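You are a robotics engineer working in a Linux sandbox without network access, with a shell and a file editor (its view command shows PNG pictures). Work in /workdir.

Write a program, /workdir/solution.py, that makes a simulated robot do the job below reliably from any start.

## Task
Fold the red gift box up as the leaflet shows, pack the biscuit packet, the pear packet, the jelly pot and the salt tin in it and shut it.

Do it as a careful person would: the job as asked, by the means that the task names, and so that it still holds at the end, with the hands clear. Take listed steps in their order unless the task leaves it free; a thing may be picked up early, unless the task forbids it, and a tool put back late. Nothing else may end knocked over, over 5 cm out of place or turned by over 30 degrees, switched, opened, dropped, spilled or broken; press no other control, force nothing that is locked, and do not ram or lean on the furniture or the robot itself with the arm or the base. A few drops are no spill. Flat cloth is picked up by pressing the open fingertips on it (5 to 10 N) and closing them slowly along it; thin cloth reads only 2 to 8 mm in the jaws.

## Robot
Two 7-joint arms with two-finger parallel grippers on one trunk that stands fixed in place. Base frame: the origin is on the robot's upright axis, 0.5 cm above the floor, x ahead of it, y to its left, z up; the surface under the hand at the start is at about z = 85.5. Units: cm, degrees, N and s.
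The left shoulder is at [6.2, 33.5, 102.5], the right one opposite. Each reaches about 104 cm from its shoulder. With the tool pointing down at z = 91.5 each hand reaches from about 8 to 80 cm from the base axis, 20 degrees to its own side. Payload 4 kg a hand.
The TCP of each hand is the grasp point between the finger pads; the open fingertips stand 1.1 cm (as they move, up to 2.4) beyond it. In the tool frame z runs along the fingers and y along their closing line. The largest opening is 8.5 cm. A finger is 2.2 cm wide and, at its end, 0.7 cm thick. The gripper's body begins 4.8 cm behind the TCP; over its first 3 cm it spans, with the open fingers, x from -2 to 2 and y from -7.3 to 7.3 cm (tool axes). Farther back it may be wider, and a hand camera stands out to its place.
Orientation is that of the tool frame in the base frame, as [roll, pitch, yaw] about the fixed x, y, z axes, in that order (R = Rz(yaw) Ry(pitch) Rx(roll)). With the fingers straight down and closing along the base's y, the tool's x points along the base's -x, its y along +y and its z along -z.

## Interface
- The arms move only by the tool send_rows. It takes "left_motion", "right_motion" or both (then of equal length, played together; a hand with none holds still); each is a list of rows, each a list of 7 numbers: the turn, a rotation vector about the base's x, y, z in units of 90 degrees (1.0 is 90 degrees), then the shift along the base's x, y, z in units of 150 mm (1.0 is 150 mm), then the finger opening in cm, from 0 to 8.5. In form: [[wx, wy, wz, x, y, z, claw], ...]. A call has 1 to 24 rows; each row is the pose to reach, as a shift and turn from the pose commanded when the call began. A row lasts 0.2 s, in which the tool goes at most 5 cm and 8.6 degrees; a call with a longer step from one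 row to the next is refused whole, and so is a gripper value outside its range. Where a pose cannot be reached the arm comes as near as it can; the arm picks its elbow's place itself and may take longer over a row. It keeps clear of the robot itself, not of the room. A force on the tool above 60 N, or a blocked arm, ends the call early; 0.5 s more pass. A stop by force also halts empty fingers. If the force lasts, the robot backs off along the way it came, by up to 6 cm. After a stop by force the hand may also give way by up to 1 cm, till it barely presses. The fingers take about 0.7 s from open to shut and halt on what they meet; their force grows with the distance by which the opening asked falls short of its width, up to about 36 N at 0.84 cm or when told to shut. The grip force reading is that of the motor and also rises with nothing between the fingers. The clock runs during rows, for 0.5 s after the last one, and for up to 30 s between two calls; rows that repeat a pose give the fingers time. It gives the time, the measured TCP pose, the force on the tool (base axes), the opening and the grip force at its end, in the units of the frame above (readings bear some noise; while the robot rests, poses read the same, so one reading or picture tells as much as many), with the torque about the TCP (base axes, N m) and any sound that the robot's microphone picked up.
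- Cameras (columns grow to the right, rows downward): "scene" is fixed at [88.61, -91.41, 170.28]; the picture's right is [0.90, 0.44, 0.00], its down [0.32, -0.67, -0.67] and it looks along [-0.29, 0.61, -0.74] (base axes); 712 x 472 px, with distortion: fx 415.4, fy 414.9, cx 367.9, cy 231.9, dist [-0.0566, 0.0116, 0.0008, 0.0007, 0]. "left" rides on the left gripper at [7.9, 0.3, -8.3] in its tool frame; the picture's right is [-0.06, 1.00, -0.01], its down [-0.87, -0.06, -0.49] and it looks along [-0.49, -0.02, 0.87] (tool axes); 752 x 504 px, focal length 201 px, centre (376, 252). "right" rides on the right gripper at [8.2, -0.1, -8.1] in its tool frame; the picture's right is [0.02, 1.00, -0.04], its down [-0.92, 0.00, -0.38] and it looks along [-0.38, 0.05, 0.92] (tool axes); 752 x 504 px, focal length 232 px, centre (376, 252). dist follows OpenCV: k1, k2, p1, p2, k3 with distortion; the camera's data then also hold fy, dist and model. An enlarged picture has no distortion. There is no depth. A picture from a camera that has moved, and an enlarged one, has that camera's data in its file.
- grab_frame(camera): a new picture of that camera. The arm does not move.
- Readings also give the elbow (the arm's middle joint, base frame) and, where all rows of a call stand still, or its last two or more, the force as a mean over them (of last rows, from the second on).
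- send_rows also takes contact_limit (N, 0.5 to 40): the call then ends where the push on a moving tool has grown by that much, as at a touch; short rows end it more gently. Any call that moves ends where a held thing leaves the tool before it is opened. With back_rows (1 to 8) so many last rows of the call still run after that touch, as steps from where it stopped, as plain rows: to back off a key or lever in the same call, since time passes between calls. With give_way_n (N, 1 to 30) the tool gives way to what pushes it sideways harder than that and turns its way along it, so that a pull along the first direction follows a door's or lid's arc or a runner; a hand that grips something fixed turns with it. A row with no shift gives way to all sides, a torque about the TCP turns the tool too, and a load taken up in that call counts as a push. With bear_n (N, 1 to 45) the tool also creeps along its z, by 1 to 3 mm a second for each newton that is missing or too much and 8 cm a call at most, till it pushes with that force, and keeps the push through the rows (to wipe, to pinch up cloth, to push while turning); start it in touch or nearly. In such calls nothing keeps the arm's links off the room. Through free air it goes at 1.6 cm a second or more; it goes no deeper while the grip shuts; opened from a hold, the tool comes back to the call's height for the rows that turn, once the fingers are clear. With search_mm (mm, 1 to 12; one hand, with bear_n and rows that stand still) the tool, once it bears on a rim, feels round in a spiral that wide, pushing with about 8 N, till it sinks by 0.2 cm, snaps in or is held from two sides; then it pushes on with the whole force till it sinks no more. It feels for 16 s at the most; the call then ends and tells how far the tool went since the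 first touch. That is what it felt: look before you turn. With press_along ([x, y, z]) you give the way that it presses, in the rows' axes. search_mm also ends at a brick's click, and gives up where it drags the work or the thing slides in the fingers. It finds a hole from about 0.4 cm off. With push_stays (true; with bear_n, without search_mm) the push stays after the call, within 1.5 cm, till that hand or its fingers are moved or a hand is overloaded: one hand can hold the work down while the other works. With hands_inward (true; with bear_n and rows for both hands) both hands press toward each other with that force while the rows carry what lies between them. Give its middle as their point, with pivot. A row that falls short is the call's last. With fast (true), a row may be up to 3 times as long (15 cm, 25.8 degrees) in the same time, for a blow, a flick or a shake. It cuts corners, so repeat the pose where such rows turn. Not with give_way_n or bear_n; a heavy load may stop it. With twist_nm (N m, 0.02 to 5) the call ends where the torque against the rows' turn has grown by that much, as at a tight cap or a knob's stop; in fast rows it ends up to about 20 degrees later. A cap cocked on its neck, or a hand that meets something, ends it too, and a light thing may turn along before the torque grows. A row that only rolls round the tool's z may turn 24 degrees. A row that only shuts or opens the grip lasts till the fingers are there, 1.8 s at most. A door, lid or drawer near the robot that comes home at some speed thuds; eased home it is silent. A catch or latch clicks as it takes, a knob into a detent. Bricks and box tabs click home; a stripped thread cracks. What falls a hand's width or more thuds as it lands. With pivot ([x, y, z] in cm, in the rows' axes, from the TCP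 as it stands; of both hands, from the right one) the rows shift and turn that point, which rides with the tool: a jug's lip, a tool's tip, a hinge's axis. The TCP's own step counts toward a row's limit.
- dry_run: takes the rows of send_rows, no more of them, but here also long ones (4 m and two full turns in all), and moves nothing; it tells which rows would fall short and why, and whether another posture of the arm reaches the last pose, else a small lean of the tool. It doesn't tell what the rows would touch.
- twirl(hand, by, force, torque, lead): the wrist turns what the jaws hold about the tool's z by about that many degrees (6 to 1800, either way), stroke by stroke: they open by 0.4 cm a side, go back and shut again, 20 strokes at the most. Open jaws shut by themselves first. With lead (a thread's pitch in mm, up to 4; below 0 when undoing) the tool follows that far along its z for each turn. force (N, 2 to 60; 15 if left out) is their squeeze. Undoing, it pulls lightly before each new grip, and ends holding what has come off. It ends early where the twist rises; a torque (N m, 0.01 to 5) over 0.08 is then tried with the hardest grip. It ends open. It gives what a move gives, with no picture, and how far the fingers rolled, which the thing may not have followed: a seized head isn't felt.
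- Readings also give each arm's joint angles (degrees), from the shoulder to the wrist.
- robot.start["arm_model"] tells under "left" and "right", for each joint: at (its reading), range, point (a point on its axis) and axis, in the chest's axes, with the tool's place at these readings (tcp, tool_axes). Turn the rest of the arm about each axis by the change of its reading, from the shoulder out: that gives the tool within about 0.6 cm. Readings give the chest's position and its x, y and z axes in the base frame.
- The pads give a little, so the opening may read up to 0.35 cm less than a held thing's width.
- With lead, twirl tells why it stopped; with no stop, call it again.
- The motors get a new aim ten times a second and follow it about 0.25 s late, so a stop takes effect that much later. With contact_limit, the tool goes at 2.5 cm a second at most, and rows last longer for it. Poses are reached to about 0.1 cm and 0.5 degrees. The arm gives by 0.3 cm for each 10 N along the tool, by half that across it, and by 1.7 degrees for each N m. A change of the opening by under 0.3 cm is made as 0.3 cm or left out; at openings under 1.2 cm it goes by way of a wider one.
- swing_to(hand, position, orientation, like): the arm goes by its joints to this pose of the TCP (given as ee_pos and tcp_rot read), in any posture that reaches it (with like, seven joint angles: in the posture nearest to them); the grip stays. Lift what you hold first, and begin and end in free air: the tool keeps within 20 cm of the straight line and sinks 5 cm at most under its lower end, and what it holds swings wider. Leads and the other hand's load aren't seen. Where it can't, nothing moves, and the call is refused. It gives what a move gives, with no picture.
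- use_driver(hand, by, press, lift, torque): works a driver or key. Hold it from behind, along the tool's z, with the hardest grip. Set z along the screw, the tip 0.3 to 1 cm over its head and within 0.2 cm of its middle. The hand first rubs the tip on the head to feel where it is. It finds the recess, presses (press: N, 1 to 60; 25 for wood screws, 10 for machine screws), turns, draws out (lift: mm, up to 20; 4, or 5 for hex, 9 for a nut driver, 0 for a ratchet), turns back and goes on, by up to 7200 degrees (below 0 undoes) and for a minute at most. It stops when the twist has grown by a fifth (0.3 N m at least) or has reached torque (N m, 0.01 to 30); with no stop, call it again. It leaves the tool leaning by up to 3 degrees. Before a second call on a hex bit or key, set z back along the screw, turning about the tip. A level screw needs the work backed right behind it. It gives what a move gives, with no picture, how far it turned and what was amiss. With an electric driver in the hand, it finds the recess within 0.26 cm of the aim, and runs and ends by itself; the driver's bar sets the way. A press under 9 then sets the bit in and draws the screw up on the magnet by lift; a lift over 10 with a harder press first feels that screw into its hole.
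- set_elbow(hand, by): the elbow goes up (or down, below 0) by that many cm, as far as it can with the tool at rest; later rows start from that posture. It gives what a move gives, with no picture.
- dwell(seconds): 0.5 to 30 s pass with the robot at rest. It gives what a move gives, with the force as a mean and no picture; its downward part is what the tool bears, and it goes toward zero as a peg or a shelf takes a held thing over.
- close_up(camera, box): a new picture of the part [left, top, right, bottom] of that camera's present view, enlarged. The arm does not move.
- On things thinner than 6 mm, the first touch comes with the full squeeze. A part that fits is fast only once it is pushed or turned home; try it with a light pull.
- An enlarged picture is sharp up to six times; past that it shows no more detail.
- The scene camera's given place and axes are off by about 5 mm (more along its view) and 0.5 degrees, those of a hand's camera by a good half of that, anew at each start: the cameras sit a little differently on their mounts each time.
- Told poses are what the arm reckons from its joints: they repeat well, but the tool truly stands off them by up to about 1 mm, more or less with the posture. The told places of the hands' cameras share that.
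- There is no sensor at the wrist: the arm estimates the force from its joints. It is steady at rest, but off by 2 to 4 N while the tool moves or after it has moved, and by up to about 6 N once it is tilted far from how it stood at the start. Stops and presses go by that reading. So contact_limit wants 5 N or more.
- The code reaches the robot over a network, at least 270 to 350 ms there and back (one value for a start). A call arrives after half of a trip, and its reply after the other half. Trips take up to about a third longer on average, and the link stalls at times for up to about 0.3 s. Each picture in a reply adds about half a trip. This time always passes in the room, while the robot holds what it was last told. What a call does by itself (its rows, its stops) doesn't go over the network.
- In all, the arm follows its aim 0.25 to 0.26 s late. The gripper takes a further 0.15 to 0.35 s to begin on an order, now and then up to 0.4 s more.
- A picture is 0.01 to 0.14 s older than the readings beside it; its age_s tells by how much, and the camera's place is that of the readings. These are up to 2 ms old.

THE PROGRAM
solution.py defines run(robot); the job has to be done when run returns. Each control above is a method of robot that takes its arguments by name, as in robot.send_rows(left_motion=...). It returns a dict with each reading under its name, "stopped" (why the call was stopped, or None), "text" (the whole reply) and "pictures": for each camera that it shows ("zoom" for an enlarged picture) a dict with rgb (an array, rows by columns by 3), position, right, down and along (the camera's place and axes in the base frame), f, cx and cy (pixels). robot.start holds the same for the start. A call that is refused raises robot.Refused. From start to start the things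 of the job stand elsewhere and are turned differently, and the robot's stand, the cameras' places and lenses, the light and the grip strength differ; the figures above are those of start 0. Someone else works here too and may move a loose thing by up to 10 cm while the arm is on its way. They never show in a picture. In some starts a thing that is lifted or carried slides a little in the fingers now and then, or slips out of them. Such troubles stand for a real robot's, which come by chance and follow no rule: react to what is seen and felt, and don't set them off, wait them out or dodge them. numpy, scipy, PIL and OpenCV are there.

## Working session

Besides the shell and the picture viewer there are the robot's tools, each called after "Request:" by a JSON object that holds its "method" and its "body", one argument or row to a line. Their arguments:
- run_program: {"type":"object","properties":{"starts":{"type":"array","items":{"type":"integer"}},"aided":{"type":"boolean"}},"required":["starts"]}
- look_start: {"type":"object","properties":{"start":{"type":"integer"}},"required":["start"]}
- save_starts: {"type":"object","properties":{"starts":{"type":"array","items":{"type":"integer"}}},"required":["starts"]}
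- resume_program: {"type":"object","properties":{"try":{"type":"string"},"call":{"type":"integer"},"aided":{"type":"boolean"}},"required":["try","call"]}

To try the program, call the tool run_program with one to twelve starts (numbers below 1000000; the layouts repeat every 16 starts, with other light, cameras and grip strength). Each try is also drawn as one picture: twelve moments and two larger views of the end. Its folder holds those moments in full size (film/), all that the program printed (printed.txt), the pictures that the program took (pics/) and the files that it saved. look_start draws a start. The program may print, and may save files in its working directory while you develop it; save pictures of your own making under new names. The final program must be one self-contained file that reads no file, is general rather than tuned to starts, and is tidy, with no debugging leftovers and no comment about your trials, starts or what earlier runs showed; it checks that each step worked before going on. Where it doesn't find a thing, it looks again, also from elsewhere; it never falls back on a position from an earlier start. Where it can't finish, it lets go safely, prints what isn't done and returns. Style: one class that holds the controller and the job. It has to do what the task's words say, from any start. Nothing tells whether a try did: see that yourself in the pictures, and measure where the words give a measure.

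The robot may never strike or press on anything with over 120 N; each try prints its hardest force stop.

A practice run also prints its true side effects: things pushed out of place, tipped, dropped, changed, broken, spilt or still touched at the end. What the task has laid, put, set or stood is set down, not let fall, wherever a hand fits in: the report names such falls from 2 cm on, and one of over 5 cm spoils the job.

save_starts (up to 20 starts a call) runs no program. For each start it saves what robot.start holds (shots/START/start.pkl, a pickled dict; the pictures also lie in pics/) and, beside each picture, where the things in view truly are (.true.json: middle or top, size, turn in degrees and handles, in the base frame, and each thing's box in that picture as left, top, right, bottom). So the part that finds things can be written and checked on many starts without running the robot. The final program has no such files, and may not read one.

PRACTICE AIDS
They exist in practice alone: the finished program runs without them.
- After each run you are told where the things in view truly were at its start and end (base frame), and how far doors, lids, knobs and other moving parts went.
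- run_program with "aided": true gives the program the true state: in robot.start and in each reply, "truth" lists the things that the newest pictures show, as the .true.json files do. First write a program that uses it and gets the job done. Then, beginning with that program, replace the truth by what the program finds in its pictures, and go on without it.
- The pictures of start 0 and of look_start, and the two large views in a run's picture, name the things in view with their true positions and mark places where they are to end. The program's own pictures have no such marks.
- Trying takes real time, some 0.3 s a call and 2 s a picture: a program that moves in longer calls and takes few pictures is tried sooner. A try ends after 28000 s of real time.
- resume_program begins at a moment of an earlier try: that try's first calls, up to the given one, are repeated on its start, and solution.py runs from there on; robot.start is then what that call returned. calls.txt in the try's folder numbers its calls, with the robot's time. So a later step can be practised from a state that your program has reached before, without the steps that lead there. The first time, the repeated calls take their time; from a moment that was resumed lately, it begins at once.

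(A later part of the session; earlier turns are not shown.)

```bash
cd /workdir && cat src/4_fold.py
```

```text
    # Folding the walls

    def pin(self, place, force):
        """The left fingertip holds the box's floor down."""
        pose = relaxed("left", self.at([*place, 0.5], tool(90, 35, 90), corner=(PAD, 0)))
        self.travel("left", shifted(pose, 7 * UP))
        self.move("left", pose)
        self.press("left", force)

    def pry(self, hinge, outward, length, preload):
        """Lift a flat panel's free edge by friction: push it toward its hinge and rise along its arc."""
        way = heading(outward)

        def at(radius, height):
            return self.at(np.r_[hinge, height] + radius * way, tool(outward + 180), corner=(PAD, 0))

        self.travel("right", at(length + 0.7, 8))
        depth = 0.8
        self.move("right", at(length + 0.7, 2), at(length + 0.6, 0.4),
                  *[at(length - d, -0.2) for d in (-0.6, -0.5, 0.3, depth)])
        for _ in range(4):
            missing = preload - way @ self.force("right")
            if missing < 2 or depth > 2.4:
                break
            depth += missing / STIFFNESS
            self.move("right", at(length - depth, -0.2))
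        slid = length - way @ self.axes.T @ (self.measured("right")[0] - at(0, 0)[0])
        self.move("right", *[at(length * cos(a) - slid - (depth - slid) * min(1, (64 - a) / 40), length * sin(a))
                             for a in range(0, 41, 4)])

    def crease(self, hand, way_in, way_out):
        """Push a panel well past its place, give the fold time to set and let it spring back."""
        self.move(hand, *way_in, step=1.1)
        self.wait()
        self.move(hand, *way_out, step=2.0)

    def fold_until(self, hand, panel, least, action, tries=4):
        """Repeat an action till the camera sees the panel folded far enough."""
        for _ in range(tries):
            action()
            self.folds[panel] = 90.0
            self.look(hand, panel)
            if self.folds[panel] >= least:
                self.folds[panel] = 90.0
                return
        self.require(False, f"the {panel} panel doesn't stay folded")

    def raise_front(self):
        def at(u, v, z):
            return self.at([u, v, z], tool(0), corner=(PAD, 0))

        self.pry([-6.1, 5.5], 180, 5.83, 20)
        self.move("right", at(-7, 5.5, 3.4), at(-11.5, 5.5, 3.4), step=1.2)
        self.crease("right", [at(-11.5, -1.8, 2.2), at(-8, -1.8, 3.4), at(-2.7, -1.8, 3.4), at(-1.85, -1.8, 2.1)],
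                    [at(-3.5, -1.8, 4), at(-8.5, -1.8, 4), at(-10, -1.8, 9)])

    def raise_right_back_ear(self):
        def at(v, z):
            return self.at([8.2, -v, z], tool(90), corner=(PAD, 0))

        self.pry([8.2, -9.85], -90, 5.72, 12)
        self.crease("right", [at(9, 3.4), at(6.8, 3.3), at(5.9, 2.3)], [at(8, 4.3), at(12, 4.3), at(14, 9)])

    def sweep_ear(self, hand, end):
        """Turn in the ear on the hand's side of the upright front (end -1) or back (end 1) wall."""
        s = SIDE[hand]

        def at(angle, height=2.6):
            if hand == "right":
                axes = tool(0)
            elif end < 0:
                axes = tool(60, 20, 130)
            else:
                axes = tool(0.7 * max(0, angle), 45 - 0.15 * max(0, angle), 115 + 0.25 * max(0, angle))
            normal = np.array([end * cos(angle), s * sin(angle), 0])
            along = np.array([-end * sin(angle), s * cos(angle), 0])
            stand_off = PAD * abs(axes[:, 0] @ normal) + 1.2 * abs(axes[:, 1] @ normal)
            return relaxed(hand, self.at([6.1 * end, 9.85 * s, height] + 4.3 * along + stand_off * normal, axes))

        first = -25 if end > 0 else -55
        self.travel(hand, backed(at(first), 8))
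        self.crease(hand, [at(a) for a in range(first, 156, 10)], [at(a) for a in range(140, 49, -15)] + [at(50, 9)])

    def raise_back(self):
        """Lever the back wall up by its right ear, stroke by stroke, and keep hold of that ear."""
        def grasp(angle, lean):
            place = np.array([6.1, -9.85, 0]) + rotation(-V, angle) @ [2.1, 0, 2.0]
            return self.at(place, tool(0, lean, 180))

        last_lean = next((a for a in range(42, 32, -1) if stretch("right", grasp(90, a)) > NEAREST + 1), 32)
        for _ in range(7):
            angle = self.folds["back"]
            leans = np.arange(max(-35, angle + last_lean - 89.5), 20)
            lean = next((a for a in leans if stretch("right", backed(grasp(angle, a), 5)) < FARTHEST + 1), 20)
            pose = opened(grasp(angle, lean), 6)
            self.travel("right", backed(pose, 5))
            self.move("right", pose, step=1.5)
            top = angle + last_lean - lean
            if 0.1 < self.grip("right", 0) < 0.5:
                hinge, axis = self.point([6.1, 0, 0.1]), -self.axes[:, 1]
                if top > 86:
                    self.let_go("left", 0)
                    self.park("left")
                    self.move("right", *arc(self.aim["right"], hinge, axis, 89.5 - angle))
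                    self.press("right", 35)
                    self.folds["back"] = 88.5
                    return
                self.move("right", *arc(self.aim["right"], hinge, axis, top - angle))
                self.wait()
                self.folds["back"] = 0.6 * top - 7
                self.move("right", *arc(self.aim["right"], hinge, axis, self.folds["back"] - top))
            self.grip("right", 6)
            self.move("right", backed(self.aim["right"], 5))
            self.look("left right", "back")
        self.require(False, "the back wall doesn't come up")

    def raise_side(self, hand):
        """The other hand tips the box so that a finger gets under the side panel and stands it up."""
        s, holder = SIDE[hand], OTHER[hand]
        axes = rotation(V, -10) @ tool(-90 * s, 45, 90 * s)

        def at(radius, angle):
            return self.at([1, s * (10.2 + radius * cos(angle)), radius * sin(angle)], axes, corner=(PAD, 0))

        self.travel(hand, relaxed(hand, self.at([-2, 21 * s, 12], tool(0, 30, 130 * s))), self.at([1, 24 * s, 9], axes))
        edge, axis = self.point([0, -10.05 * s, 0]), s * self.axes[:, 0]
        self.ease(holder)
        self.move(holder, *arc(self.aim[holder], edge, axis, 15, 2))
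        self.move(hand, *[self.at([1, s * v, z], axes) for v, z in ((24, 6.5), (22, 4.5), (19, 2.8))], step=1.0)
        self.move(holder, *arc(self.aim[holder], edge, axis, -15, 2))
        self.press(holder, 15)
        self.crease(hand, [at(*p) for p in ((9, 30), (8.5, 40), (8, 50), (7.5, 60), (6.5, 70), (5.3, 80), (5, 92))],
                    [at(6.5, 70), at(9, 50), at(14, 40)])

    def roll_side(self, hand):
        """One open finger rolls the lining over the ears; then both squeeze it onto the wall."""
        s, wide = SIDE[hand], 4.2

        def at(v, z, lean, gap=wide, pitch=None):
            axes = rotation(-V, pitch or fitting) @ tool(0, lean, 90 * s)
            return self.at([1, s * v, z], axes, gap, (0, s * gap / 2))

        fitting = next((a for a in range(22, 36) if stretch(hand, at(6, 2.6, 0, pitch=a)) < FARTHEST + 1), 36)
        self.travel(hand, at(22, 8, 30))
        self.folds[f"{hand} wall"], held = 52.0, self.box
        self.look(hand, f"{hand} wall")
        self.box = held
        if self.folds[f"{hand} wall"] < 38:
            return False
        self.move(hand, at(18.5, 5.8, 30), *[at(10.4 + 9.8 * cos(a), 9.8 * sin(a), 30) for a in range(45, 86, 10)],
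                  step=1.0)
        self.move(hand, *[at(10.4 - 4 * cos(a), 6 + 4 * sin(a), 30) for a in (70, 50, 30, 10, 0)], step=0.5)
        self.move(hand, *[at(10.25 - wide * cos(a), z, a) for a, z in ((20, 4.8), (10, 3.7), (0, 2.6))],
                  step=0.5, turn=3.0)
        for gap in (3.4, 2.6, 1.8, 1.2, 0.3):
            self.move(hand, *[at(10.25 - max(gap, 0.5), 2.2, 0, gap)] * 2)
        doubled = 0.5 < self.gap(hand) < 0.9
        self.let_go(hand)
        return doubled

    def seat_tabs(self, hand):
        """Press on the side wall's rim till its tabs click into the slots."""
        pose = relaxed(hand, self.at([0, 9.8 * SIDE[hand], 6.3], tool(0, 28, 180), corner=(-PAD, 0)))
        self.travel(hand, shifted(pose, 2 * UP))
        self.grip(hand, 0)
        self.move(hand, pose, step=1.0)
        for force in (10, 20, 30):
            self.press(hand, force)
            self.wait(2)
            self.ease(hand)
        self.let_go(hand, 0)

    def wall_grip(self, hand, box=None):
        return self.at([-2.3, 9.85 * SIDE[hand], 3.0], tool(0, 30, 180), box=box)

    def hold_wall(self, hand):
        for _ in range(3):
            pose = opened(self.wall_grip(hand), 3)
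            self.travel(hand, shifted(pose, self.axes @ [-2, 0, 7]))
            self.look(hand)
            self.move(hand, opened(self.wall_grip(hand), 3), step=1.5)
            if 0.5 < self.grip(hand, 0) < 0.9:
                return self.press(hand, 12)
            self.let_go(hand)
        self.require(False, f"the {hand} wall can't be held")

    def slide(self, holder, needs, dislike):
        """Slide the box, within the room that the blank took, to where the poses `needs(box)` are in easy reach."""
        room = cv2.convexHull(np.float32([corner for panel in PANELS.values() for corner in panel[3]]))

        def cost(box):
            spans = np.array([stretch(*need) for need in needs(box) + [(holder, self.wall_grip(holder, box))]])
            strain = np.maximum(spans - FARTHEST + 2, 0) + np.maximum(NEAREST + 3 - spans, 0)
            return 3 * strain @ strain + dislike(box) + np.abs(box - self.box) @ [0.3, 0.3, 0.1]

        places = []
        for u, v, turn in itertools.product(range(-5, 6), range(-2, 13), range(-40, 41, 5)):
            corners = np.array(PANELS["floor"][3]) @ rotation(UP, turn)[:2, :2].T + [u, v]
            if all(cv2.pointPolygonTest(room, tuple(corner), True) > -0.6 for corner in corners):
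                places.append(np.r_[self.point([u, v, 0], self.blank)[:2], self.blank[2] + turn])
        goal = min(places, key=cost)
        self.ease(holder)
        start, middle, change = self.aim[holder], self.point([0, 0, 0]), goal - self.box
        self.move(holder, *[shifted(turned(start, middle, UP, t * change[2]), [*(t * change[:2]), 0.15])
                            for t in np.linspace(0, 1, 12)])
        self.box = goal
        self.press(holder, 12)

    def toward_leaflet(self, box):
        """Dislike of places that leave the right hand little room on the box's right."""
        side = heading(self.blank[2] + 90)[:2]
        return (11 - side @ (box - self.blank)[:2]) ** 2

    def fold_side(self, hand):
        for _ in range(3):
            self.raise_side(hand)
            if self.roll_side(hand):
                parts = [f"{hand} {part}" for part in ("wall", "rim", "lining", "front ear", "back ear")]
                self.folds.update(dict.fromkeys(parts, 90.0), front=89.0, back=88.5)
                self.locked.update(parts, ["front", "back"])
                self.look(hand)
                self.seat_tabs(hand)
                return
        self.require(False, f"the {hand} side doesn't lock")

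    def fold_walls(self):
        self.pin([4.5, 5.5], 40)
        self.look("left right")
        self.fold_until("right", "front", 78, self.raise_front)
        self.fold_until("right", "right front ear", 70, lambda: self.sweep_ear("right", -1))
        self.fold_until("right", "right back ear", 70, self.raise_right_back_ear)
        self.let_go("left", 0)
        self.pin([-1, 5], 20)
        self.look("left right")
        self.raise_back()
        self.look("left", "back")
        self.fold_until("left", "left front ear", 70, lambda: self.sweep_ear("left", -1))
        self.travel("left", relaxed("left", self.at([0, 19, 10], tool(0, 45, 115))))
        self.fold_until("left", "left back ear", 70, lambda: self.sweep_ear("left", 1))
        self.folds["front"] = 86.0
        self.fold_side("left")
        self.hold_wall("left")
        self.let_go("right")
        self.park("right")
        self.slide("left", lambda box: [], lambda box: self.toward_leaflet(box) + abs(box[2] - self.blank[2]))
        self.look("right")
        self.fold_side("right")

    # Creasing the lid's flaps

    def wing_pose(self, hand, u, v, z, gap=4.6, box=None):
        """Jaws astride the upright lid's side; u and v place the near finger from the wing's hinge."""
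        s = SIDE[hand]
        return self.at([6.6 + u, s * (9.25 + v), z], tool(-90 * s, 38, 90 * s), gap, (PAD, s * gap / 2), box)

    def fold_wing(self, hand):
        """Sweep the wing round with one finger, then squeeze it toward the lid with both."""
        def at(*place):
            return self.wing_pose(hand, *place)

        self.travel(hand, backed(at(-4, 3.5, 11), 9), backed(at(3.3, 3.5, 11), 7))
        self.move(hand, at(3.3, 3.5, 11), step=2.0)
        self.move(hand, at(1.3, 3.6, 11), at(-1.2, 3.4, 10.6), at(-3.7, 2.6, 9.6), at(-4, 1.6, 10), at(-4, 0.5, 10.8),
                  at(-3.8, -1, 12), at(-3.4, -2, 13), *[at(-2.8, -2.7, 13, 3.0)] * 2, step=0.7)
        self.crease(hand, [at(-1.4, -2.7, 13, 1.6)] * 2, [at(-3.4, -1, 13), at(-3.4, 1.5, 13), backed(at(-3.4, 1.5, 13), 8)])

    def tuck_grip(self, lid, tuck, radius, gap=0.0, box=None):
        """The left jaws on the tuck flap; the lid and the flap lean forward from upright by these angles."""
        place = LID_HINGE + 2 * V + LID * rotation(-V, lid) @ UP + radius * rotation(-V, tuck) @ UP
        return self.at(place, rotation(-V, tuck) @ tool(90, 38, 90), gap, box=box)

    def fold_tuck(self):
        """Bend the tuck flap forward and the lid backward, which also leaves the box wide open."""
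        for _ in range(3):
            lid = self.folds["back"] + self.folds["lid"] - 90
            tuck = lid + self.folds["tuck"]
            self.travel("left", backed(self.tuck_grip(lid, tuck, 7.5, 7), 5), self.tuck_grip(lid, tuck, 7.5, 7))
            self.move("left", self.tuck_grip(lid, tuck, 3, 7), step=1.5)
            held = 0.1 < self.grip("left", 0) < 0.5
            if held:
                way = [self.tuck_grip(*angles, 2) for angles in np.linspace([lid, tuck], [-48, 57], 15)]
                self.move("left", *way)
                self.wait(5)
                self.move("left", *way[:7:-1])
                self.folds.update(lid=-24.0, tuck=62.0)
            self.grip("left", 4)
            self.move("left", backed(self.aim["left"], 9))
            self.look("left", "lid", "tuck")
            if held and self.folds["tuck"] > 40:
                return
        self.require(False, "the tuck flap doesn't stay folded")

    def crease_lid(self):
        for hand in ("right", "left"):
            holder = OTHER[hand]

            def needs(box):
                poses = [backed(self.wing_pose(hand, 3.3, 3.5, 11, box=box), 7)]
                if hand == "left":
                    poses.append(self.tuck_grip(0, 0, 7.5, box=box))
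                return [(hand, pose) for pose in poses]

            if hand == "left":
                self.hold_wall(holder)
                self.let_go(hand)
            self.park(hand)
            self.slide(holder, needs, self.toward_leaflet)
            self.look(hand, "lid")
            self.fold_until(hand, f"{hand} wing", 70, lambda: self.fold_wing(hand))
        self.fold_tuck()
```

```bash
cd /workdir && cat src/5_pack.py
```

```text
    # Seeing the things

    def read_labels(self, view, height):
        """Find the things by their labels: pale printed patches in a coloured border, taken to lie at this height."""
        camera, candidates = self.camera(view), []
        pale = cv2.resize(view["rgb"].min(axis=2), None, fx=2, fy=2)

        def colours(points):
            pixels = project(camera, points)
            return np.column_stack([sample(view["rgb"][..., k], pixels) for k in range(3)]) + 8

        for level in range(24, 245, 8):
            for contour in cv2.findContours(np.uint8(pale > level), cv2.RETR_LIST, cv2.CHAIN_APPROX_NONE)[0]:
                if len(contour) < 80 or -cv2.contourArea(contour, True) < 0.92 * cv2.contourArea(cv2.convexHull(contour)):
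                    continue
                outline = on_plane(camera, contour[::3, 0] / 2 - 0.25, height)
                m = cv2.moments(cv2.convexHull(np.float32(outline[:, :2])))
                if not 3 < m["m00"] < 30:
                    continue
                top = np.array([m["m10"] / m["m00"], m["m01"] / m["m00"], height])
                (across, along), ways = np.linalg.eigh(np.array([[m["mu20"], m["mu11"]], [m["mu11"], m["mu02"]]]) / m["m00"])
                outward = unit(outline - top)
                border, paper = colours(outline + 0.35 * outward), np.median(colours(outline - 0.25 * outward), axis=0)
                ink = min(colours(top + share * (outline - top))[:, 1].min() for share in (0.15, 0.3, 0.45))
                tint = np.log(border / paper)
                contrast = -np.median(tint, axis=0).min()
                tint -= tint.mean(axis=1, keepdims=True)
                for name, kind in KINDS.items():
                    slim, length = (1, 5.55 * along ** 0.5) if kind.slim == 1 else (0.71 * kind.slim, 4.24 * along ** 0.5)
                    if (abs(np.log((across / along) ** 0.5 / slim)) < 0.2 and contrast > 0.25 and ink < 0.92 * paper[1]
                            and np.mean(tint @ kind.tint > 0.06) > 0.8 and unit(np.median(tint, axis=0)) @ kind.tint > 0.8):
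                        off_middle = abs(level + 8 - (paper.min() + np.median(border.min(axis=1))) / 2)
                        candidates.append((off_middle, name, Thing(top, azimuth(ways[:, 1]), length)))
        return {name: thing for _, name, thing in sorted(candidates, key=lambda entry: -entry[0])}

    def sight_things(self, spot):
        """Look down on a spot from two places, and note the things that both pictures agree on."""
        height, sights, fixed = self.table + 4, [], []
        near_box = np.linalg.norm(spot[:2] - self.box[:2]) < 26
        yaw = azimuth(spot - SHOULDER["left"])
        for s in (-1, 1):
            place = np.r_[spot[:2], self.table + (27 if near_box else 19)] - 7 * heading(yaw) + 5 * s * heading(yaw + 90)
            self.hop("left", relaxed("left", (place, tool(yaw, 8, yaw + 180), 0.0)))
            view = self.snap("left")
            sights.append((self.camera(view)[0], self.read_labels(view, height)))
        (eye, first), (other_eye, second) = sights
        for name in first.keys() & second.keys():
            ray, other_ray = first[name].top - eye, second[name].top - other_eye
            scale, other_scale = np.linalg.lstsq(np.c_[ray, -other_ray], other_eye - eye, rcond=None)[0]
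            top, other_top = eye + scale * ray, other_eye + other_scale * other_ray
            if np.linalg.norm(top - other_top) < 0.4 and 1.8 < top[2] - self.table < 9:
                self.things[name] = Thing((top + other_top) / 2, first[name].yaw, first[name].length * scale)
                fixed.append(name)
        return fixed

    def find_thing(self, name):
        spots = [self.things[name].top] * 2 if name in self.things else [thing.top for thing in self.things.values()]
        spots += [self.point([0, v, 0]) for v in (16, 0)] + [np.array([x, y, 0.0]) for y in (10, 30, 50) for x in (42, 60)]
        self.require(any(name in self.sight_things(spot) for spot in spots), f"the {name} isn't to be seen")

    def obstacles(self, but):
        """Points on the box's edges and round the other things."""
        points = [self.edges[name][0] @ turn.T + shift for name, (turn, shift) in self.assemble(self.box, self.folds).items()]
        ring = np.array([heading(a) for a in range(0, 360, 9)])
        for name, (top, yaw, length) in self.things.items():
            slim = KINDS[name].slim
            shape = ring if slim == 1 else ring / np.abs(ring).max(axis=1, keepdims=True) * [1, slim, 0]
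            if name != but:
                points += [top - depth * UP + length / 2 * shape @ rotation(UP, yaw).T for depth in (0, 1)]
        return np.vstack(points)

    def in_hand(self, name):
        """Where the held thing's label is in the tool frame, going by its size in the picture; None if unseen."""
        view, (position, axes, _) = self.snap("left"), self.measured("left")
        seen = self.read_labels(view, position[2] - 0.5).get(name)
        if seen:
            eye = self.camera(view)[0]
            return axes.T @ (eye + (seen.top - eye) * self.things[name].length / seen.length - position)

    # Packing

    def best_grasp(self, name):
        """The open pose round the thing that leaves the most room to its neighbours."""
        kind, (top, thing_yaw, length) = KINDS[name], self.things[name]
        width, others, choices = kind.slim * length, self.obstacles(name), []
        turns, offsets = (range(0, 360, 10), [0]) if kind.slim == 1 else ((0, 180), np.arange(-2, 1.6, 0.5))
        for turn, offset, spare in itertools.product(turns, offsets, (2.0, 1.2, 0.7)):
            yaw = thing_yaw + turn
            axes = tool(yaw, kind.lean, yaw + 180)
            tip = top + (offset + 0.7 * sin(kind.lean)) * heading(yaw) + (0.7 + PAD * sin(kind.lean) - kind.height) * UP
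            pose = tip - tip_length(width) * axes[:, 2], axes, width + spare
            twist, span = abs(wrapped(yaw - azimuth(arm_line("left", pose)))), stretch("left", pose)
            strain = max(0, twist - 140) / 5 + max(0, span - FARTHEST + 2, NEAREST + 1 - span)
            room = min(clearance(pose, others), spare / 2)
            choices.append((5 * room - 0.5 * abs(offset) - abs(wrapped(yaw - self.box[2])) / 120 - strain, pose))
        return max(choices, key=lambda choice: choice[0])[1]

    def squeeze(self, width, force=5.0):
        """Shut the left jaws in their smallest steps till they hold gently."""
        for gap in np.arange(width + 0.1, width - 1.2, -0.31):
            self.grip("left", gap)
            if self.reply["left_gripper_force"] > force / 2:
                return True
        return False

    def unmoved(self, name, tolerance):
        """Look at the thing once more; notes its place and tells whether it lies as it did."""
        known = self.things[name]
        seen = self.read_labels(self.snap("left"), known.top[2]).get(name)
        if not seen:
            return False
        self.things[name] = seen
        turn = 0 if KINDS[name].slim == 1 else wrapped(2 * (seen.yaw - known.yaw)) / 2
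        return np.linalg.norm(seen.top - known.top) < tolerance and abs(turn) < 8

    def pick(self, name):
        self.hop("left", shifted(self.best_grasp(name), 7 * UP))
        if not self.unmoved(name, 1.0):
            return False
        pose = self.best_grasp(name)
        self.travel("left", shifted(pose, 7 * UP), shifted(pose, 3.5 * UP))
        if (self.unmoved(name, 0.5) and self.move("left", pose, step=0.4, contact_limit=6) and self.unmoved(name, 0.6)
                and self.squeeze(KINDS[name].slim * self.things[name].length)):
            return True
        self.grip("left", pose[2])
        self.move("left", shifted(pose, 7 * UP))
        return False

    def put(self, name):
        """Carry the thing into the box and set it down; False if it is lost on the way."""
        kind, thing, grasp = KINDS[name], self.things[name], self.aim["left"]
        width, held = self.gap("left"), self.in_hand(name)
        v = kind.side * (6.45 - kind.slim * thing.length / 2) if kind.side else self.lane()[0]
        level = turned(grasp, thing.top, UP, self.box[2] - azimuth(grasp[1][:, 0]))

        def at(u, v, z):
            return shifted(level, self.point([u, v, z + CARD + kind.height]) - thing.top)

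        entry = min(kind.u, 0.4)
        if not self.move("left", shifted(grasp, 7 * UP), at(-3, 19, 8), at(-2.5, v, 8), at(entry, v, 8), step=2.0):
            return False
        now = self.in_hand(name)
        if held is not None and now is not None:
            level = shifted(level, -level[1] @ (now - held))
        if self.reply["left_gripper_force"] < 1.5 or not self.move("left", at(entry, v, 7), at(kind.u, v, 3), step=1.5):
            return False
        self.move("left", at(kind.u, v, 0.1), step=0.3, contact_limit=6)
        self.grip("left", width + 0.8)
        self.move("left", *[opened(pose, width + 0.8) for pose in (at(kind.u, v, 3), at(entry, v, 8))], step=1.5)
        self.things[name] = Thing(self.point([kind.u, v, CARD + kind.height]), self.box[2], thing.length)
        return self.unmoved(name, 1.5)

    def lane(self):
        """The middle (v) and width of the room between the packets once they lie at the sides."""
        left, right = (kind.side * (8.4 - kind.slim * self.things[name].length) for name, kind in KINDS.items() if kind.side)
        return (left + right) / 2, left - right

    def spread_packets(self):
        """Open the fingers between the packets to shove them to the sides, where the hand doesn't fit."""
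        v, width = self.lane()

        def at(u, v, z, gap=0.0):
            return self.at([u, v, z], tool(0, 10, 180), gap)

        self.travel("left", at(0.6, v, 9))
        self.move("left", at(0.6, v, 4))
        if self.move("left", at(0.6, v, 0.8), step=0.4, contact_limit=6):
            self.move("left", *[at(0.6, v, 0.8, gap) for gap in np.linspace(0, width - 2 * FINGER, 8) for _ in range(2)])
            self.grip("left", 3)
        self.move("left", at(0.6, v, 9, 3))

    def make_room(self):
        """Slide the box away from the things, to where both hands reach it for packing and shutting."""
        def needs(box):
            return [("left", self.at([u, v, z], tool(0, lean, 180), box=box))
                    for u, v, lean in ((0.4, 4, 20), (0.4, -4.3, 20), (0.6, 0, 10)) for z in (1, 9)] + [
                    ("right", self.at([14, 0, 24], tool(0, 20, -120), box=box)),
                    ("right", self.at([8.5, 0, 12], tool(0, 20, -90), box=box))]

        def crowding(box):
            spans = [np.linalg.norm((thing.top - self.point([u, 10, 0], box))[:2])
                     for thing in self.things.values() for u in (-6, 2, 10)]
            return max(0, 16 - min(spans)) ** 2 + 0.3 * self.toward_leaflet(box) ** 0.5

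        self.slide("right", needs, crowding)
        self.let_go("right")
        self.park("right")

    def pack(self):
        for name in KINDS:
            if name not in self.things or name == "biscuit packet":
                self.find_thing(name)
        self.make_room()
        for name, kind in KINDS.items():
            for _ in range(6):
                if self.pick(name):
                    self.look("right")
                    if self.put(name):
                        break
                    self.grip("left", 7)
                self.find_thing(name)
            else:
                self.require(False, f"the {name} isn't packed")
            self.packed.append(name)
            if kind.side < 0:
                self.spread_packets()
            self.travel("left", *[self.at([-3, v, 10], tool(0, 15, 180), 3) for v in (self.local(self.aim["left"][0])[1], 19)])
```

```bash
cd /workdir && cat src/6_shut.py src/9_tail.py; cat build; cat dev/dbg.py
```

```text
    # Shutting the lid

    def lid_place(self, lid, radius=LID, tuck=0.0, tuck_radius=0.0, off=0.1):
        """A place on the outer face of the lid or its flap; the lid's angle counts from upright."""
        return LID_HINGE + rotation(-V, lid) @ [0, 0, radius] + rotation(-V, lid + tuck) @ [off, 0, tuck_radius]

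    def lower_lid(self):
        """Push the lid over from behind, so that it comes to rest half shut."""
        def at(place):
            return relaxed("right", self.at(place, tool(0, 20, -120), corner=(-PAD, 0)))

        self.travel("right", at([-2, -10, 24]), at([14, 0, 24]))
        self.move("right", at([14, 0, 14.5]))
        self.move("right", *[at(self.lid_place(a, 10)) for a in range(-22, 84, 15)], step=0.7)
        self.wait()
        self.move("right", *[at(self.lid_place(a, 10)) for a in (65, 50, 35, 20)], at([6, 0, 19]), step=1.0)
        self.folds["lid"] = 51.0

    def tuck_in(self, deeper):
        """One right finger backs the box while a left one curls the flap in behind the front wall."""
        def at(lid, tuck, radius=3.0, off=0.1 - deeper):
            return self.at(self.lid_place(lid, LID, tuck, radius, off), tool(0, 20, 120), corner=(PAD, 0))

        stops = [self.at([u, 0, z], tool(0, 20, -90)) for u, z in ((8.7, 14), (8.7, 3), (7.5, 3))]
        self.travel("right", stops[0])
        self.move("right", *stops, step=1.5)
        self.travel("left", at(50, 62, off=5))
        self.move("left", *[at(*angles) for angles in ((50, 62), (54, 70), (58, 80), (59, 95), (60, 109), (66, 109),
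                                                       (71, 109), (72, 100), (72, 90))], step=0.5)
        self.move("left", at(72, 90, 3, 1.5), at(72, 90, -6, 1.5), step=1.5)
        self.move("right", *stops[1::-1], step=2.0)
        self.folds.update(lid=76.0, tuck=95.0)

    def press_lid(self):
        def at(lid):
            return self.at(self.lid_place(lid, 11), tool(0, 20, 120), corner=(-PAD, 0))

        self.travel("left", at(50))
        self.move("left", *[at(a) for a in (70, 78, 84, 88, 90, 92)], step=0.5)
        self.wait()
        self.move("left", at(50), step=1.5)
        self.folds.update(lid=91.0, tuck=88.0)

    def lid_angle(self):
        """See the lid from the side."""
        self.travel("left", self.at([-6, 17, 14], tool(0, 45, 100)))
        self.look("left", "lid")
        return self.folds["lid"]

    def shut(self):
        self.lid_angle()
        self.lower_lid()
        self.lid_angle()
        self.tuck_in(0)
        self.lid_angle()
        self.press_lid()
        self.lid_angle()

    def run(self):
        self.survey()
        self.fold_walls()
        self.crease_lid()
        self.pack()
        self.shut()


def run(robot):
    GiftBoxJob(robot).run()
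#!/bin/bash
cd /workdir; cat src/*.py > dev/main.py; if [ "$1" = final ]; then cp dev/main.py solution.py; else cat dev/main.py dev/dbg.py "$@" > solution.py; fi; python3 -m py_compile solution.py

# ---- practice harness ----
import pickle, sys, traceback
SH={'front wall':'front','back wall':'back','lid':'lid','tuck flap':'tuck'}
for _s in ('left','right'):
    SH.update({f'{_s} front ear':f'{_s} front ear',f'{_s} back ear':f'{_s} back ear',f'{_s} outer wall':f'{_s} wall',f'{_s} wall top':f'{_s} rim',f'{_s} inner wall':f'{_s} lining',f'{_s} lid wing':f'{_s} wing'})
AB={'front':'FW','back':'BW','lid':'LID','tuck':'TF'}
for _s in ('left','right'):
    AB.update({f'{_s} {k}':_s[0].upper()+v for k,v in (('front ear','FE'),('back ear','BE'),('wall','O'),('rim','T'),('lining','I'),('wing','W'))})
class Spy:
    def __init__(s,robot,job): s.r=robot; s.j=job; s.start=robot.start; s.Refused=robot.Refused; s.n=0
    def __getattr__(s,k):
        def f(**kw):
            r=getattr(s.r,k)(**kw); s.n+=1; s.j.spy(k,kw,r); return r
        return f
class Dbg(GiftBoxJob):
    TRUTH=False
    def __init__(s,robot):
        s.lf=open('log.txt','w',buffering=1); s.tf={}; s.tb=None; s.ti={}; s.recs=[]; s.shown={}; s.raw=[]
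        super().__init__(Spy(robot,s)); s.absorb(robot.start)
    def log(s,*a): print(*a,file=s.lf)
    def absorb(s,r):
        s.fresh={SH.get(t['name'][13:],t['name']) for t in r.get('truth',[])}
        for t in r.get('truth',[]):
            if t['name']=='red gift box': s.tb=np.array([*t['centre'][:2],wrapped(t['yaw']+90),t['centre'][2],t['tilt']])
            elif t['name'][13:] in SH: s.tf[SH[t['name'][13:]]]=t['now']
            elif t['name'] in ('biscuit packet','pear packet','jelly pot','salt tin'): s.ti[t['name']]=t
    def spy(s,k,kw,r):
        s.absorb(r)
        st=[f.name for f in traceback.extract_stack() if f.name not in ('f','spy','run','<module>','<lambda>','<listcomp>','move','fold_until','snap','go','fold_walls','fold_side','crease_lid','_run_code','_run_module_as_main','fn','pack','shut')][-2:]
        o=f"{s.robot.n} {'/'.join(st)}"
        for h in SIDE:
            if (f'{h}_motion' in kw or kw.get('hand')==h) and s.box is not None:
                old,s.reply=s.reply,r
                o+=f" {h[0]}{s.local(fingertip(s.measured(h))).round(1).tolist()} F{s.force(h).round().astype(int).tolist()} g{s.gap(h)}"+(f"/{r[h+'_gripper_force']}" if s.gap(h)>1 and r[h+'_gripper_force']>1 else '')+f" D{stretch(h,s.measured(h)):.0f} J{np.round(r[h+'_joint angles']).astype(int).tolist()}"
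                s.reply=old
        for n,a in s.tf.items():
            if abs(a-s.shown.get(n,0))>1.5: o+=f' {AB[n]}={a:.0f}'; s.shown[n]=a
        if s.tb is not None and s.box is not None:
            d=np.r_[s.local(np.r_[s.tb[:2],0])[:2],s.tb[2]-s.box[2]]
            if max(abs(d)/[0.2,0.2,1.2])>1 or s.tb[4]>1: o+=f' box{d.round(1).tolist()}t{s.tb[4]:.0f}'
        for n,t in s.ti.items():
            c=np.r_[t['centre'],t['tilt']/10,t['yaw']/15]
            if n in s.shown and s.box is not None and np.abs(c-s.shown[n]).max()>0.15: o+=f" {n[:4]}{s.local(c[:3]).round(1).tolist()}y{wrapped(2*(t['yaw']-s.box[2]))/2:.0f}t{t['tilt']}"; s.shown[n]=c
            s.shown.setdefault(n,c)
        if r.get('stopped'): o+=f" !STOP {r['stopped'][:70]}"
        for l in r['text'].split('\n'):
            if k in('send_rows','dwell') and not l.startswith(('left_','right_','clock','chest')) and 'joints allow' not in l and 'stopped' not in l: o+=' !'+(l if len(l)<130 else l[:25]+'..'+l[-100:])
        s.log(o.replace(', ',','))
        if r.get('pictures') and k=='grab_frame':
            p=dict(r['pictures'][kw['camera']]); p['rgb']=cv2.imencode('.png',np.asarray(p['rgb'],np.uint8))[1]; s.raw.append((kw['camera'],p))
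    def state(s): return pickle.loads(pickle.dumps({'things':{k:tuple(v) for k,v in s.things.items()},**{k:getattr(s,k) for k in ('aim','unloaded','clicks','mount','table','box','blank','folds','packed','locked')}}))
    def rec(s,kind,state,**kw):
        s.recs.append(dict(kind=kind,n=s.robot.n,state=state,raw=s.raw,tb=s.tb,tf=dict(s.tf),fresh=set(s.fresh),ti=dict(s.ti),**kw)); s.raw=[]
    def err(s):
        return None if s.tb is None else np.r_[s.local(np.r_[s.tb[:2],0])[:2],s.tb[2]-s.box[2]].round(2).tolist()
    def survey(s):
        super().survey(); s.rec('survey',s.state())
        s.log('SURVEY',s.box.round(1),s.err(),'dz',None if s.tb is None else round(s.table-s.tb[3]+0.1,2),{k:v.round(2).tolist() for k,v in s.mount.items() if k!='scene'})
    def locate(s,views,doubtful):
        st=s.state(); super().locate(views,doubtful); s.rec('locate',st,doubtful=doubtful,after=s.state())
        s.log('LOOK',s.err(),'moved',(s.box-st['box']).round(1).tolist(),[(AB[n],round(s.folds[n]),s.tf.get(n) if n in s.fresh else None) for n in doubtful])
        if s.TRUTH and s.tb is not None:
            if max(abs(np.array(s.err()))/[0.2,0.2,1.2])>1: s.box=s.tb[:3].copy()
            s.folds.update({n:s.tf[n] for n in doubtful if n in s.tf})
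    def terr(s,n,t):
        q=s.ti.get(n)
        return f"{n[:4]}{s.local(t.top).round(1).tolist()}" if not q else f"{n[:4]}{(t.top-np.r_[q['centre'][:2],q['foot_top_z'][1]]).round(2).tolist()}L{t.length-q['size'][0]:.2f}"+(f"y{wrapped(2*(t.yaw-q['yaw']))/2:.0f}" if KINDS[n].slim<1 else '')
    def sight_things(s,spot):
        r=super().sight_things(spot); s.rec('sight',s.state()); s.log('SIGHT',*[s.terr(n,s.things[n]) for n in r]); return r
    def unmoved(s,n,tol):
        r=super().unmoved(n,tol); s.rec('unmoved',s.state(),name=n); s.log('UNMOVED',r,s.terr(n,s.things[n])); return r
    def in_hand(s,n):
        r=super().in_hand(n); s.rec('hand',s.state(),name=n); s.log('INHAND',None if r is None else np.round(r,2)); return r
    def go(s,fn):
        try: fn()
        except Exception as e: s.log(traceback.format_exc()); print('FAILED',repr(e))
        s.rec('end',s.state()); pickle.dump(s.recs,open('recs.pkl','wb'))
def run(robot):
    j=Dbg(robot); j.go(j.run)
```

```bash
cd /workdir && cat dev/mock.py dev/chk.py; cat res last jl; ls; ls runs | tail -8; nproc; free -g
```

```text
import sys,pickle,json,glob,traceback
sys.path.insert(0,'/workdir/dev')
import main as M, numpy as np, cv2
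from main import *
def truth(s):
    T={}
    for f in glob.glob(f'/workdir/shots/{s}/pics/*.true.json'):
        d=json.load(open(f)); d=d if isinstance(d,list) else d.get('things',d)
        for t in d: T[t['name']]=t
    return T
class Arm:
    W=np.ones(7); PULL=0
    def __init__(s,m):
        s.q0=np.radians(m['at']); s.q=s.q0.copy(); s.lim=np.radians(m['range']); o=np.array([0,0,102.47])
        s.P=np.array(m['point'])+o; s.A=unit(m['axis']); s.t=np.array(m['tcp'])+o; s.R=np.array(m['tool_axes']).T
    def fk(s,q):
        R,t=np.eye(3),np.zeros(3); P=[];A=[]
        for p,a,d in zip(s.P,s.A,q-s.q0):
            P.append(R@p+t); A.append(R@a); r=cv2.Rodrigues(a*d)[0]; t=t+R@(p-r@p); R=R@r
        return R@s.t+t,R@s.R,np.array(P),np.array(A)
    def ik(s,p,R,n=8):
        for _ in range(n):
            t,r,P,A=s.fk(s.q); e=np.r_[(p-t)/100,cv2.Rodrigues(R@r.T)[0].ravel()*0.3]
            if np.linalg.norm(e)<3e-4: break
            J=np.r_[np.cross(A,t-P).T/100,A.T*0.3]; w=s.W.copy()
            for _ in range(2):
                dq=w*(J.T@np.linalg.solve(J*w@J.T+1e-5*np.eye(6),e)); dq*=min(1,0.2/abs(dq).max())
                hit=((s.q<=s.lim[:,0]+1e-6)&(dq<0))|((s.q>=s.lim[:,1]-1e-6)&(dq>0))
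                if not hit.any(): break
                w[hit]=0
            s.q=np.clip(s.q+dq,*s.lim.T)
        s.pts=P
        return np.linalg.norm(e)*100
def where():
    return '/'.join([f.name for f in traceback.extract_stack() if f.name not in ('where','send_rows','run','<module>','<lambda>','<listcomp>','move','fold_until','travel','fold_walls','fold_side','crease_lid','pack','shut','sim','crease','hop','grip','press','ease','<genexpr>','f','gap','measured')][-1:])
class Rob:
    class Refused(Exception): pass
    def __init__(s,n):
        s.start=pickle.load(open(f'/workdir/shots/{n}/start.pkl','rb')); s.r={k:v for k,v in s.start.items() if k!='pictures'}
        s.arm={h:Arm(s.start['arm_model'][h]) for h in SIDE}; s.cmd={h:(*a.fk(a.q)[:2],8.5) for h,a in s.arm.items()}; s.tr=[]; s.n=0; s.t=0
    def rep(s):
        s.n+=1; s.t+=0.9
        for h,(p,R,g) in s.cmd.items():
            s.r.update({h+'_ee_pos':p,h+'_tcp_rot':Rotation.from_matrix(R).as_euler('xyz',degrees=True),h+'_finger_gap':g,h+'_joint angles':np.degrees(s.arm[h].q),h+'_gripper_force':5,h+'_elbow':s.arm[h].fk(s.arm[h].q)[2][3]})
        return dict(s.r,stopped=None,text='',heard='click, click')
    def send_rows(s,left_motion=None,right_motion=None,**kw):
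        w=where()
        for h,rows in (('left',left_motion),('right',right_motion)):
            p,R,_=s.cmd[h]
            for r in rows or []:
                r=np.array(r); s.cmd[h]=(p+15*r[3:6],cv2.Rodrigues(r[:3]*np.pi/2)[0]@R,r[6]); e=s.arm[h].ik(*s.cmd[h][:2]); s.t+=0.2
                s.tr.append(dict(n=s.n+1,w=w,h=h,e=e,q=np.degrees(s.arm[h].q),cmd=dict(s.cmd),pts={k:getattr(a,'pts',a.P) for k,a in s.arm.items()},box=s.j.box,folds=dict(s.j.folds),t=s.t,packed=list(s.j.packed)))
        r=s.rep()
        if w=='survey' and 'contact_limit' in kw: r['stopped']='touch'
        return r
    def dwell(s,seconds): s.t+=seconds-0.5; return s.rep()
    def set_elbow(s,hand,by):
        a=s.arm[hand]
        for _ in range(150):
            t,r,P,A=a.fk(a.q); J=np.r_[np.cross(A,t-P).T/100,A.T]; nz=np.linalg.svd(J)[2][-1]; g=np.cross(A[:3],P[3]-P[:3])[:,2]@nz[:3]
            if abs(g)<1.5: break
            a.q=np.clip(a.q+0.03*np.sign(g)*nz,*a.lim.T); a.ik(*s.cmd[hand][:2])
        return s.rep()
    def swing_to(s,hand,position,orientation,like):
        s.cmd[hand]=(np.array(position),Rotation.from_euler('xyz',orientation,degrees=True).as_matrix(),s.cmd[hand][2]); s.t+=8; s.arm[hand].q=np.radians(like); s.arm[hand].ik(*s.cmd[hand][:2],n=60); (s.tr or [{}])[-1]['swing']=1; return s.rep()
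class MJ(GiftBoxJob):
    def __init__(s,n):
        super().__init__(Rob(n)); s.robot.j=s; s.T=truth(n); b=s.T['red gift box']; s.tb=np.r_[b['centre'][:2],wrapped(b['yaw']+90)]; s.tz=b['centre'][2]-0.1
        s.tt={k:Thing(np.r_[s.T[k]['centre'][:2],s.T[k]['foot_top_z'][1]],s.T[k]['yaw'],s.T[k]['size'][0]) for k in KINDS}
    table=property(lambda s:s.tz,lambda s,v:None)
    def snap(s,name): s.robot.n+=1; s.robot.t+=0.5; return dict(name=name,position=np.zeros(3),axes=np.eye(3),f=1,centre=0)
    def view(s,*a): return None
    def spot_blank(s,v): return s.tb,1
    def search(s,*a): return s.box
    def fit(s,*a): return 999
    def locate(s,views,doubtful):
        if 'back' in doubtful and s.folds['back']<80: s.folds['back']-=2
    def read_labels(s,v,h): return dict(s.tt) if v is None else {}
    def sight_things(s,spot): super().sight_things(spot); return list(KINDS)
    def unmoved(s,*a): s.snap(0); return True
    def in_hand(s,*a): s.snap(0)
    def force(s,h): return np.array([-30,-30,0.])
    def gap(s,h):
        w=where(); return 0.22 if w in('raise_back','fold_tuck') else 0.65 if w in('roll_side','hold_wall') else super().gap(h)
def sim(n):
    j=MJ(n); j.run(); return j
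if __name__=='__main__':
    import re
    log={int(m[1]):(m[2],np.array(eval(m[3]))) for l in open('/workdir/runs/042_start0/log.txt') if (m:=re.match(r'(\d+) (\S+) .* J(\[.*?\])',l))}
    j=sim(0); last={t['n']:t for t in j.robot.tr}
    print(j.robot.t,j.robot.n)
    for n in (2,4,17,24,37,45,54,57,64,70,73,75,79,81,82,84,88,98,100,129,137,139,169,211):
        print(n,log.get(n),(last[n]['w'],last[n]['q'].round().astype(int)) if n in last else None)
from mock import *
import os
KIN=os.environ.get('KIN','1')=='1'; SKIP=os.environ.get('SKIP','').split(','); Arm.W=np.array(eval(os.environ.get('W','[1]*7')),float)
def handpts(pose,wrist=None):
    h=pose[2]/2; P=[]
    for lo,hi in (([-1.1,h,0],[1.1,h+1.0,3.5]),([-2,h,3.5],[2,h+2.8,7]),([-2.5,0,7],[2.5,min(7.3,h+6),11]),([0,0,9],[9.5,2.5,14]),([-5.5,0,10.4],[4.5,4.5,14.4]),([-4,0,14],[4,4,38])):
        g=np.stack(np.meshgrid(*[np.linspace(a,b,max(2,int((b-a)/3)+1)) for a,b in zip(lo,hi)]),-1).reshape(-1,3); P+=[g,g*[1,-1,1]]
    return fingertip(pose)+(np.vstack(P)*[1,1,-1])@pose[1].T
def check(n):
    j=sim(n); bad={}
    def note(k,v): bad[k]=max(bad.get(k,-1e9),v)
    ring=np.array([heading(a) for a in range(0,360,15)]); IP={}
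    for k,(top,yaw,L) in j.tt.items():
        sl=KINDS[k].slim; sh=ring if sl==1 else ring/np.abs(ring).max(1,keepdims=True)*[1,sl,0]; IP[k]=top+L/2*sh@rotation(UP,yaw).T
    for t in j.robot.tr:
        h,w,q=t['h'],t['w'],t['q']; k=f"{h[0]}:{w}"; pose=t['cmd'][h]
        if t['e']>0.3: note(k+' ERR',t['e'])
        for i,l in ((0,150),(2,120),(3,143),(4,170),(5,115),(6,170)):
            if abs(q[i])>l: note(k+f' j{i+1}',abs(q[i]))
        if t.get('swing'): note(k+' swing',1)
        hp=handpts(pose); c=clearance(t['cmd'][OTHER[h]],hp)
        if c<2: note(k+' hand',-c)
        if w not in('pick','put','squeeze'):
            left=[IP[x] for x in IP if x not in t['packed']]
            if left and (c:=clearance(pose,np.vstack(left)))<1: note(k+' item',-c)
        L=(hp-j.point([0,0,0],j.blank))@rotation(UP,j.blank[2]); L=L[L[:,2]<29]
        if len(L) and L[:,1].min()<-23: note(k+' leaf',-L[:,1].min())
    bs=[];[bs.append(x) for t in j.robot.tr if t['box'] is not None and (x:=np.r_[rotation(UP,-j.blank[2])[:2,:2]@(t['box']-j.blank)[:2],t['box'][2]-j.blank[2]].round().astype(int).tolist())!=(bs[-1] if bs else [0,0,0])]
    if KIN:
        g={}
        for k,v in bad.items():
            if k.split()[1] not in('hand','item','leaf'): g.setdefault(k.split()[0],[]).append(k.split()[1]+(f'={v:.1f}' if 'ERR' in k else ''))
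        return f"{n} t{j.robot.t:.0f} "+' '.join(k+'('+','.join(v)+')' for k,v in list(g.items())[:6])
    bad={k:v for k,v in bad.items() if k.split()[1] in('hand','item','leaf') and k not in SKIP}
    return f"{n} t{j.robot.t:.0f} {bs} "+'; '.join(f'{k} {v:.0f}' if abs(v)>9 else f'{k} {v:.1f}' for k,v in bad.items())
if __name__=='__main__':
    from multiprocessing import Pool
    for r in Pool(2).map(check,eval(sys.argv[1]) if len(sys.argv)>1 else range(16)): print(r.replace(', ',','))
#!/usr/bin/env python3
# usage: ./res RUNDIR N 'code using j'   -> builds solution.py that resumes with the state recorded at call N
import sys,pickle,base64,subprocess
sys.path.insert(0,'/workdir/dev')
import ov
recs=ov.load(sys.argv[1]); n=int(sys.argv[2])
r=[r for r in recs if r['n']==n]
if not r: sys.exit(str([(r['n'],r['kind']) for r in recs if abs(r['n']-n)<25]))
r=r[-1]; st=dict(r.get('after',r['state'])); st['things']={k:tuple(v) for k,v in st['things'].items()}
body='\n'.join('        '+l for l in sys.argv[3].split('\n'))
open('/workdir/dev/_res.py','w').write(f'''
def run(robot):
    import base64
    j=Dbg(robot); j.robot.n={n}
    for k,v in pickle.loads(base64.b64decode({base64.b64encode(pickle.dumps(st))!r})).items(): setattr(j,k,v)
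    j.things={{k:Thing(*v) for k,v in j.things.items()}}; j.packed=list(j.packed)
    def fn():
{body}
    j.go(fn)
''')
subprocess.run(['/workdir/build','dev/_res.py'])
#!/bin/bash
ls -d /workdir/runs/* | tail -${1:-1} | head -1
#!/usr/bin/env python3
import sys,re
for h in 'lr':
    last=None; out=[]
    for l in open(sys.argv[1]+'/log.txt'):
        m=re.match(r'(\d+) (\S+) '+h+r'\[.* J\[(.*?)\]',l)
        if m:
            q=[int(x) for x in m[3].split(',')]
            if last is None or abs(q[2]-last)>25 or 'unwind' in m[2]: out.append(f"{m[1]}{'U' if 'unwind' in m[2] else ''}:{q[0]},{q[1]},{q[2]}"); last=q[2]
    print(h,' '.join(out))
__pycache__
build
dev
jl
last
mont.py
pics
res
runs
shots
solution.py
src
start0
summ.py
036_start0
037_start0
038_start0
040_start0
041_start0
042_start0
043_start3
043_start7
2
               total        used        free      shared  buff/cache   available
Mem:               3           0           3           0           0           3
Swap:              0           0           0
```

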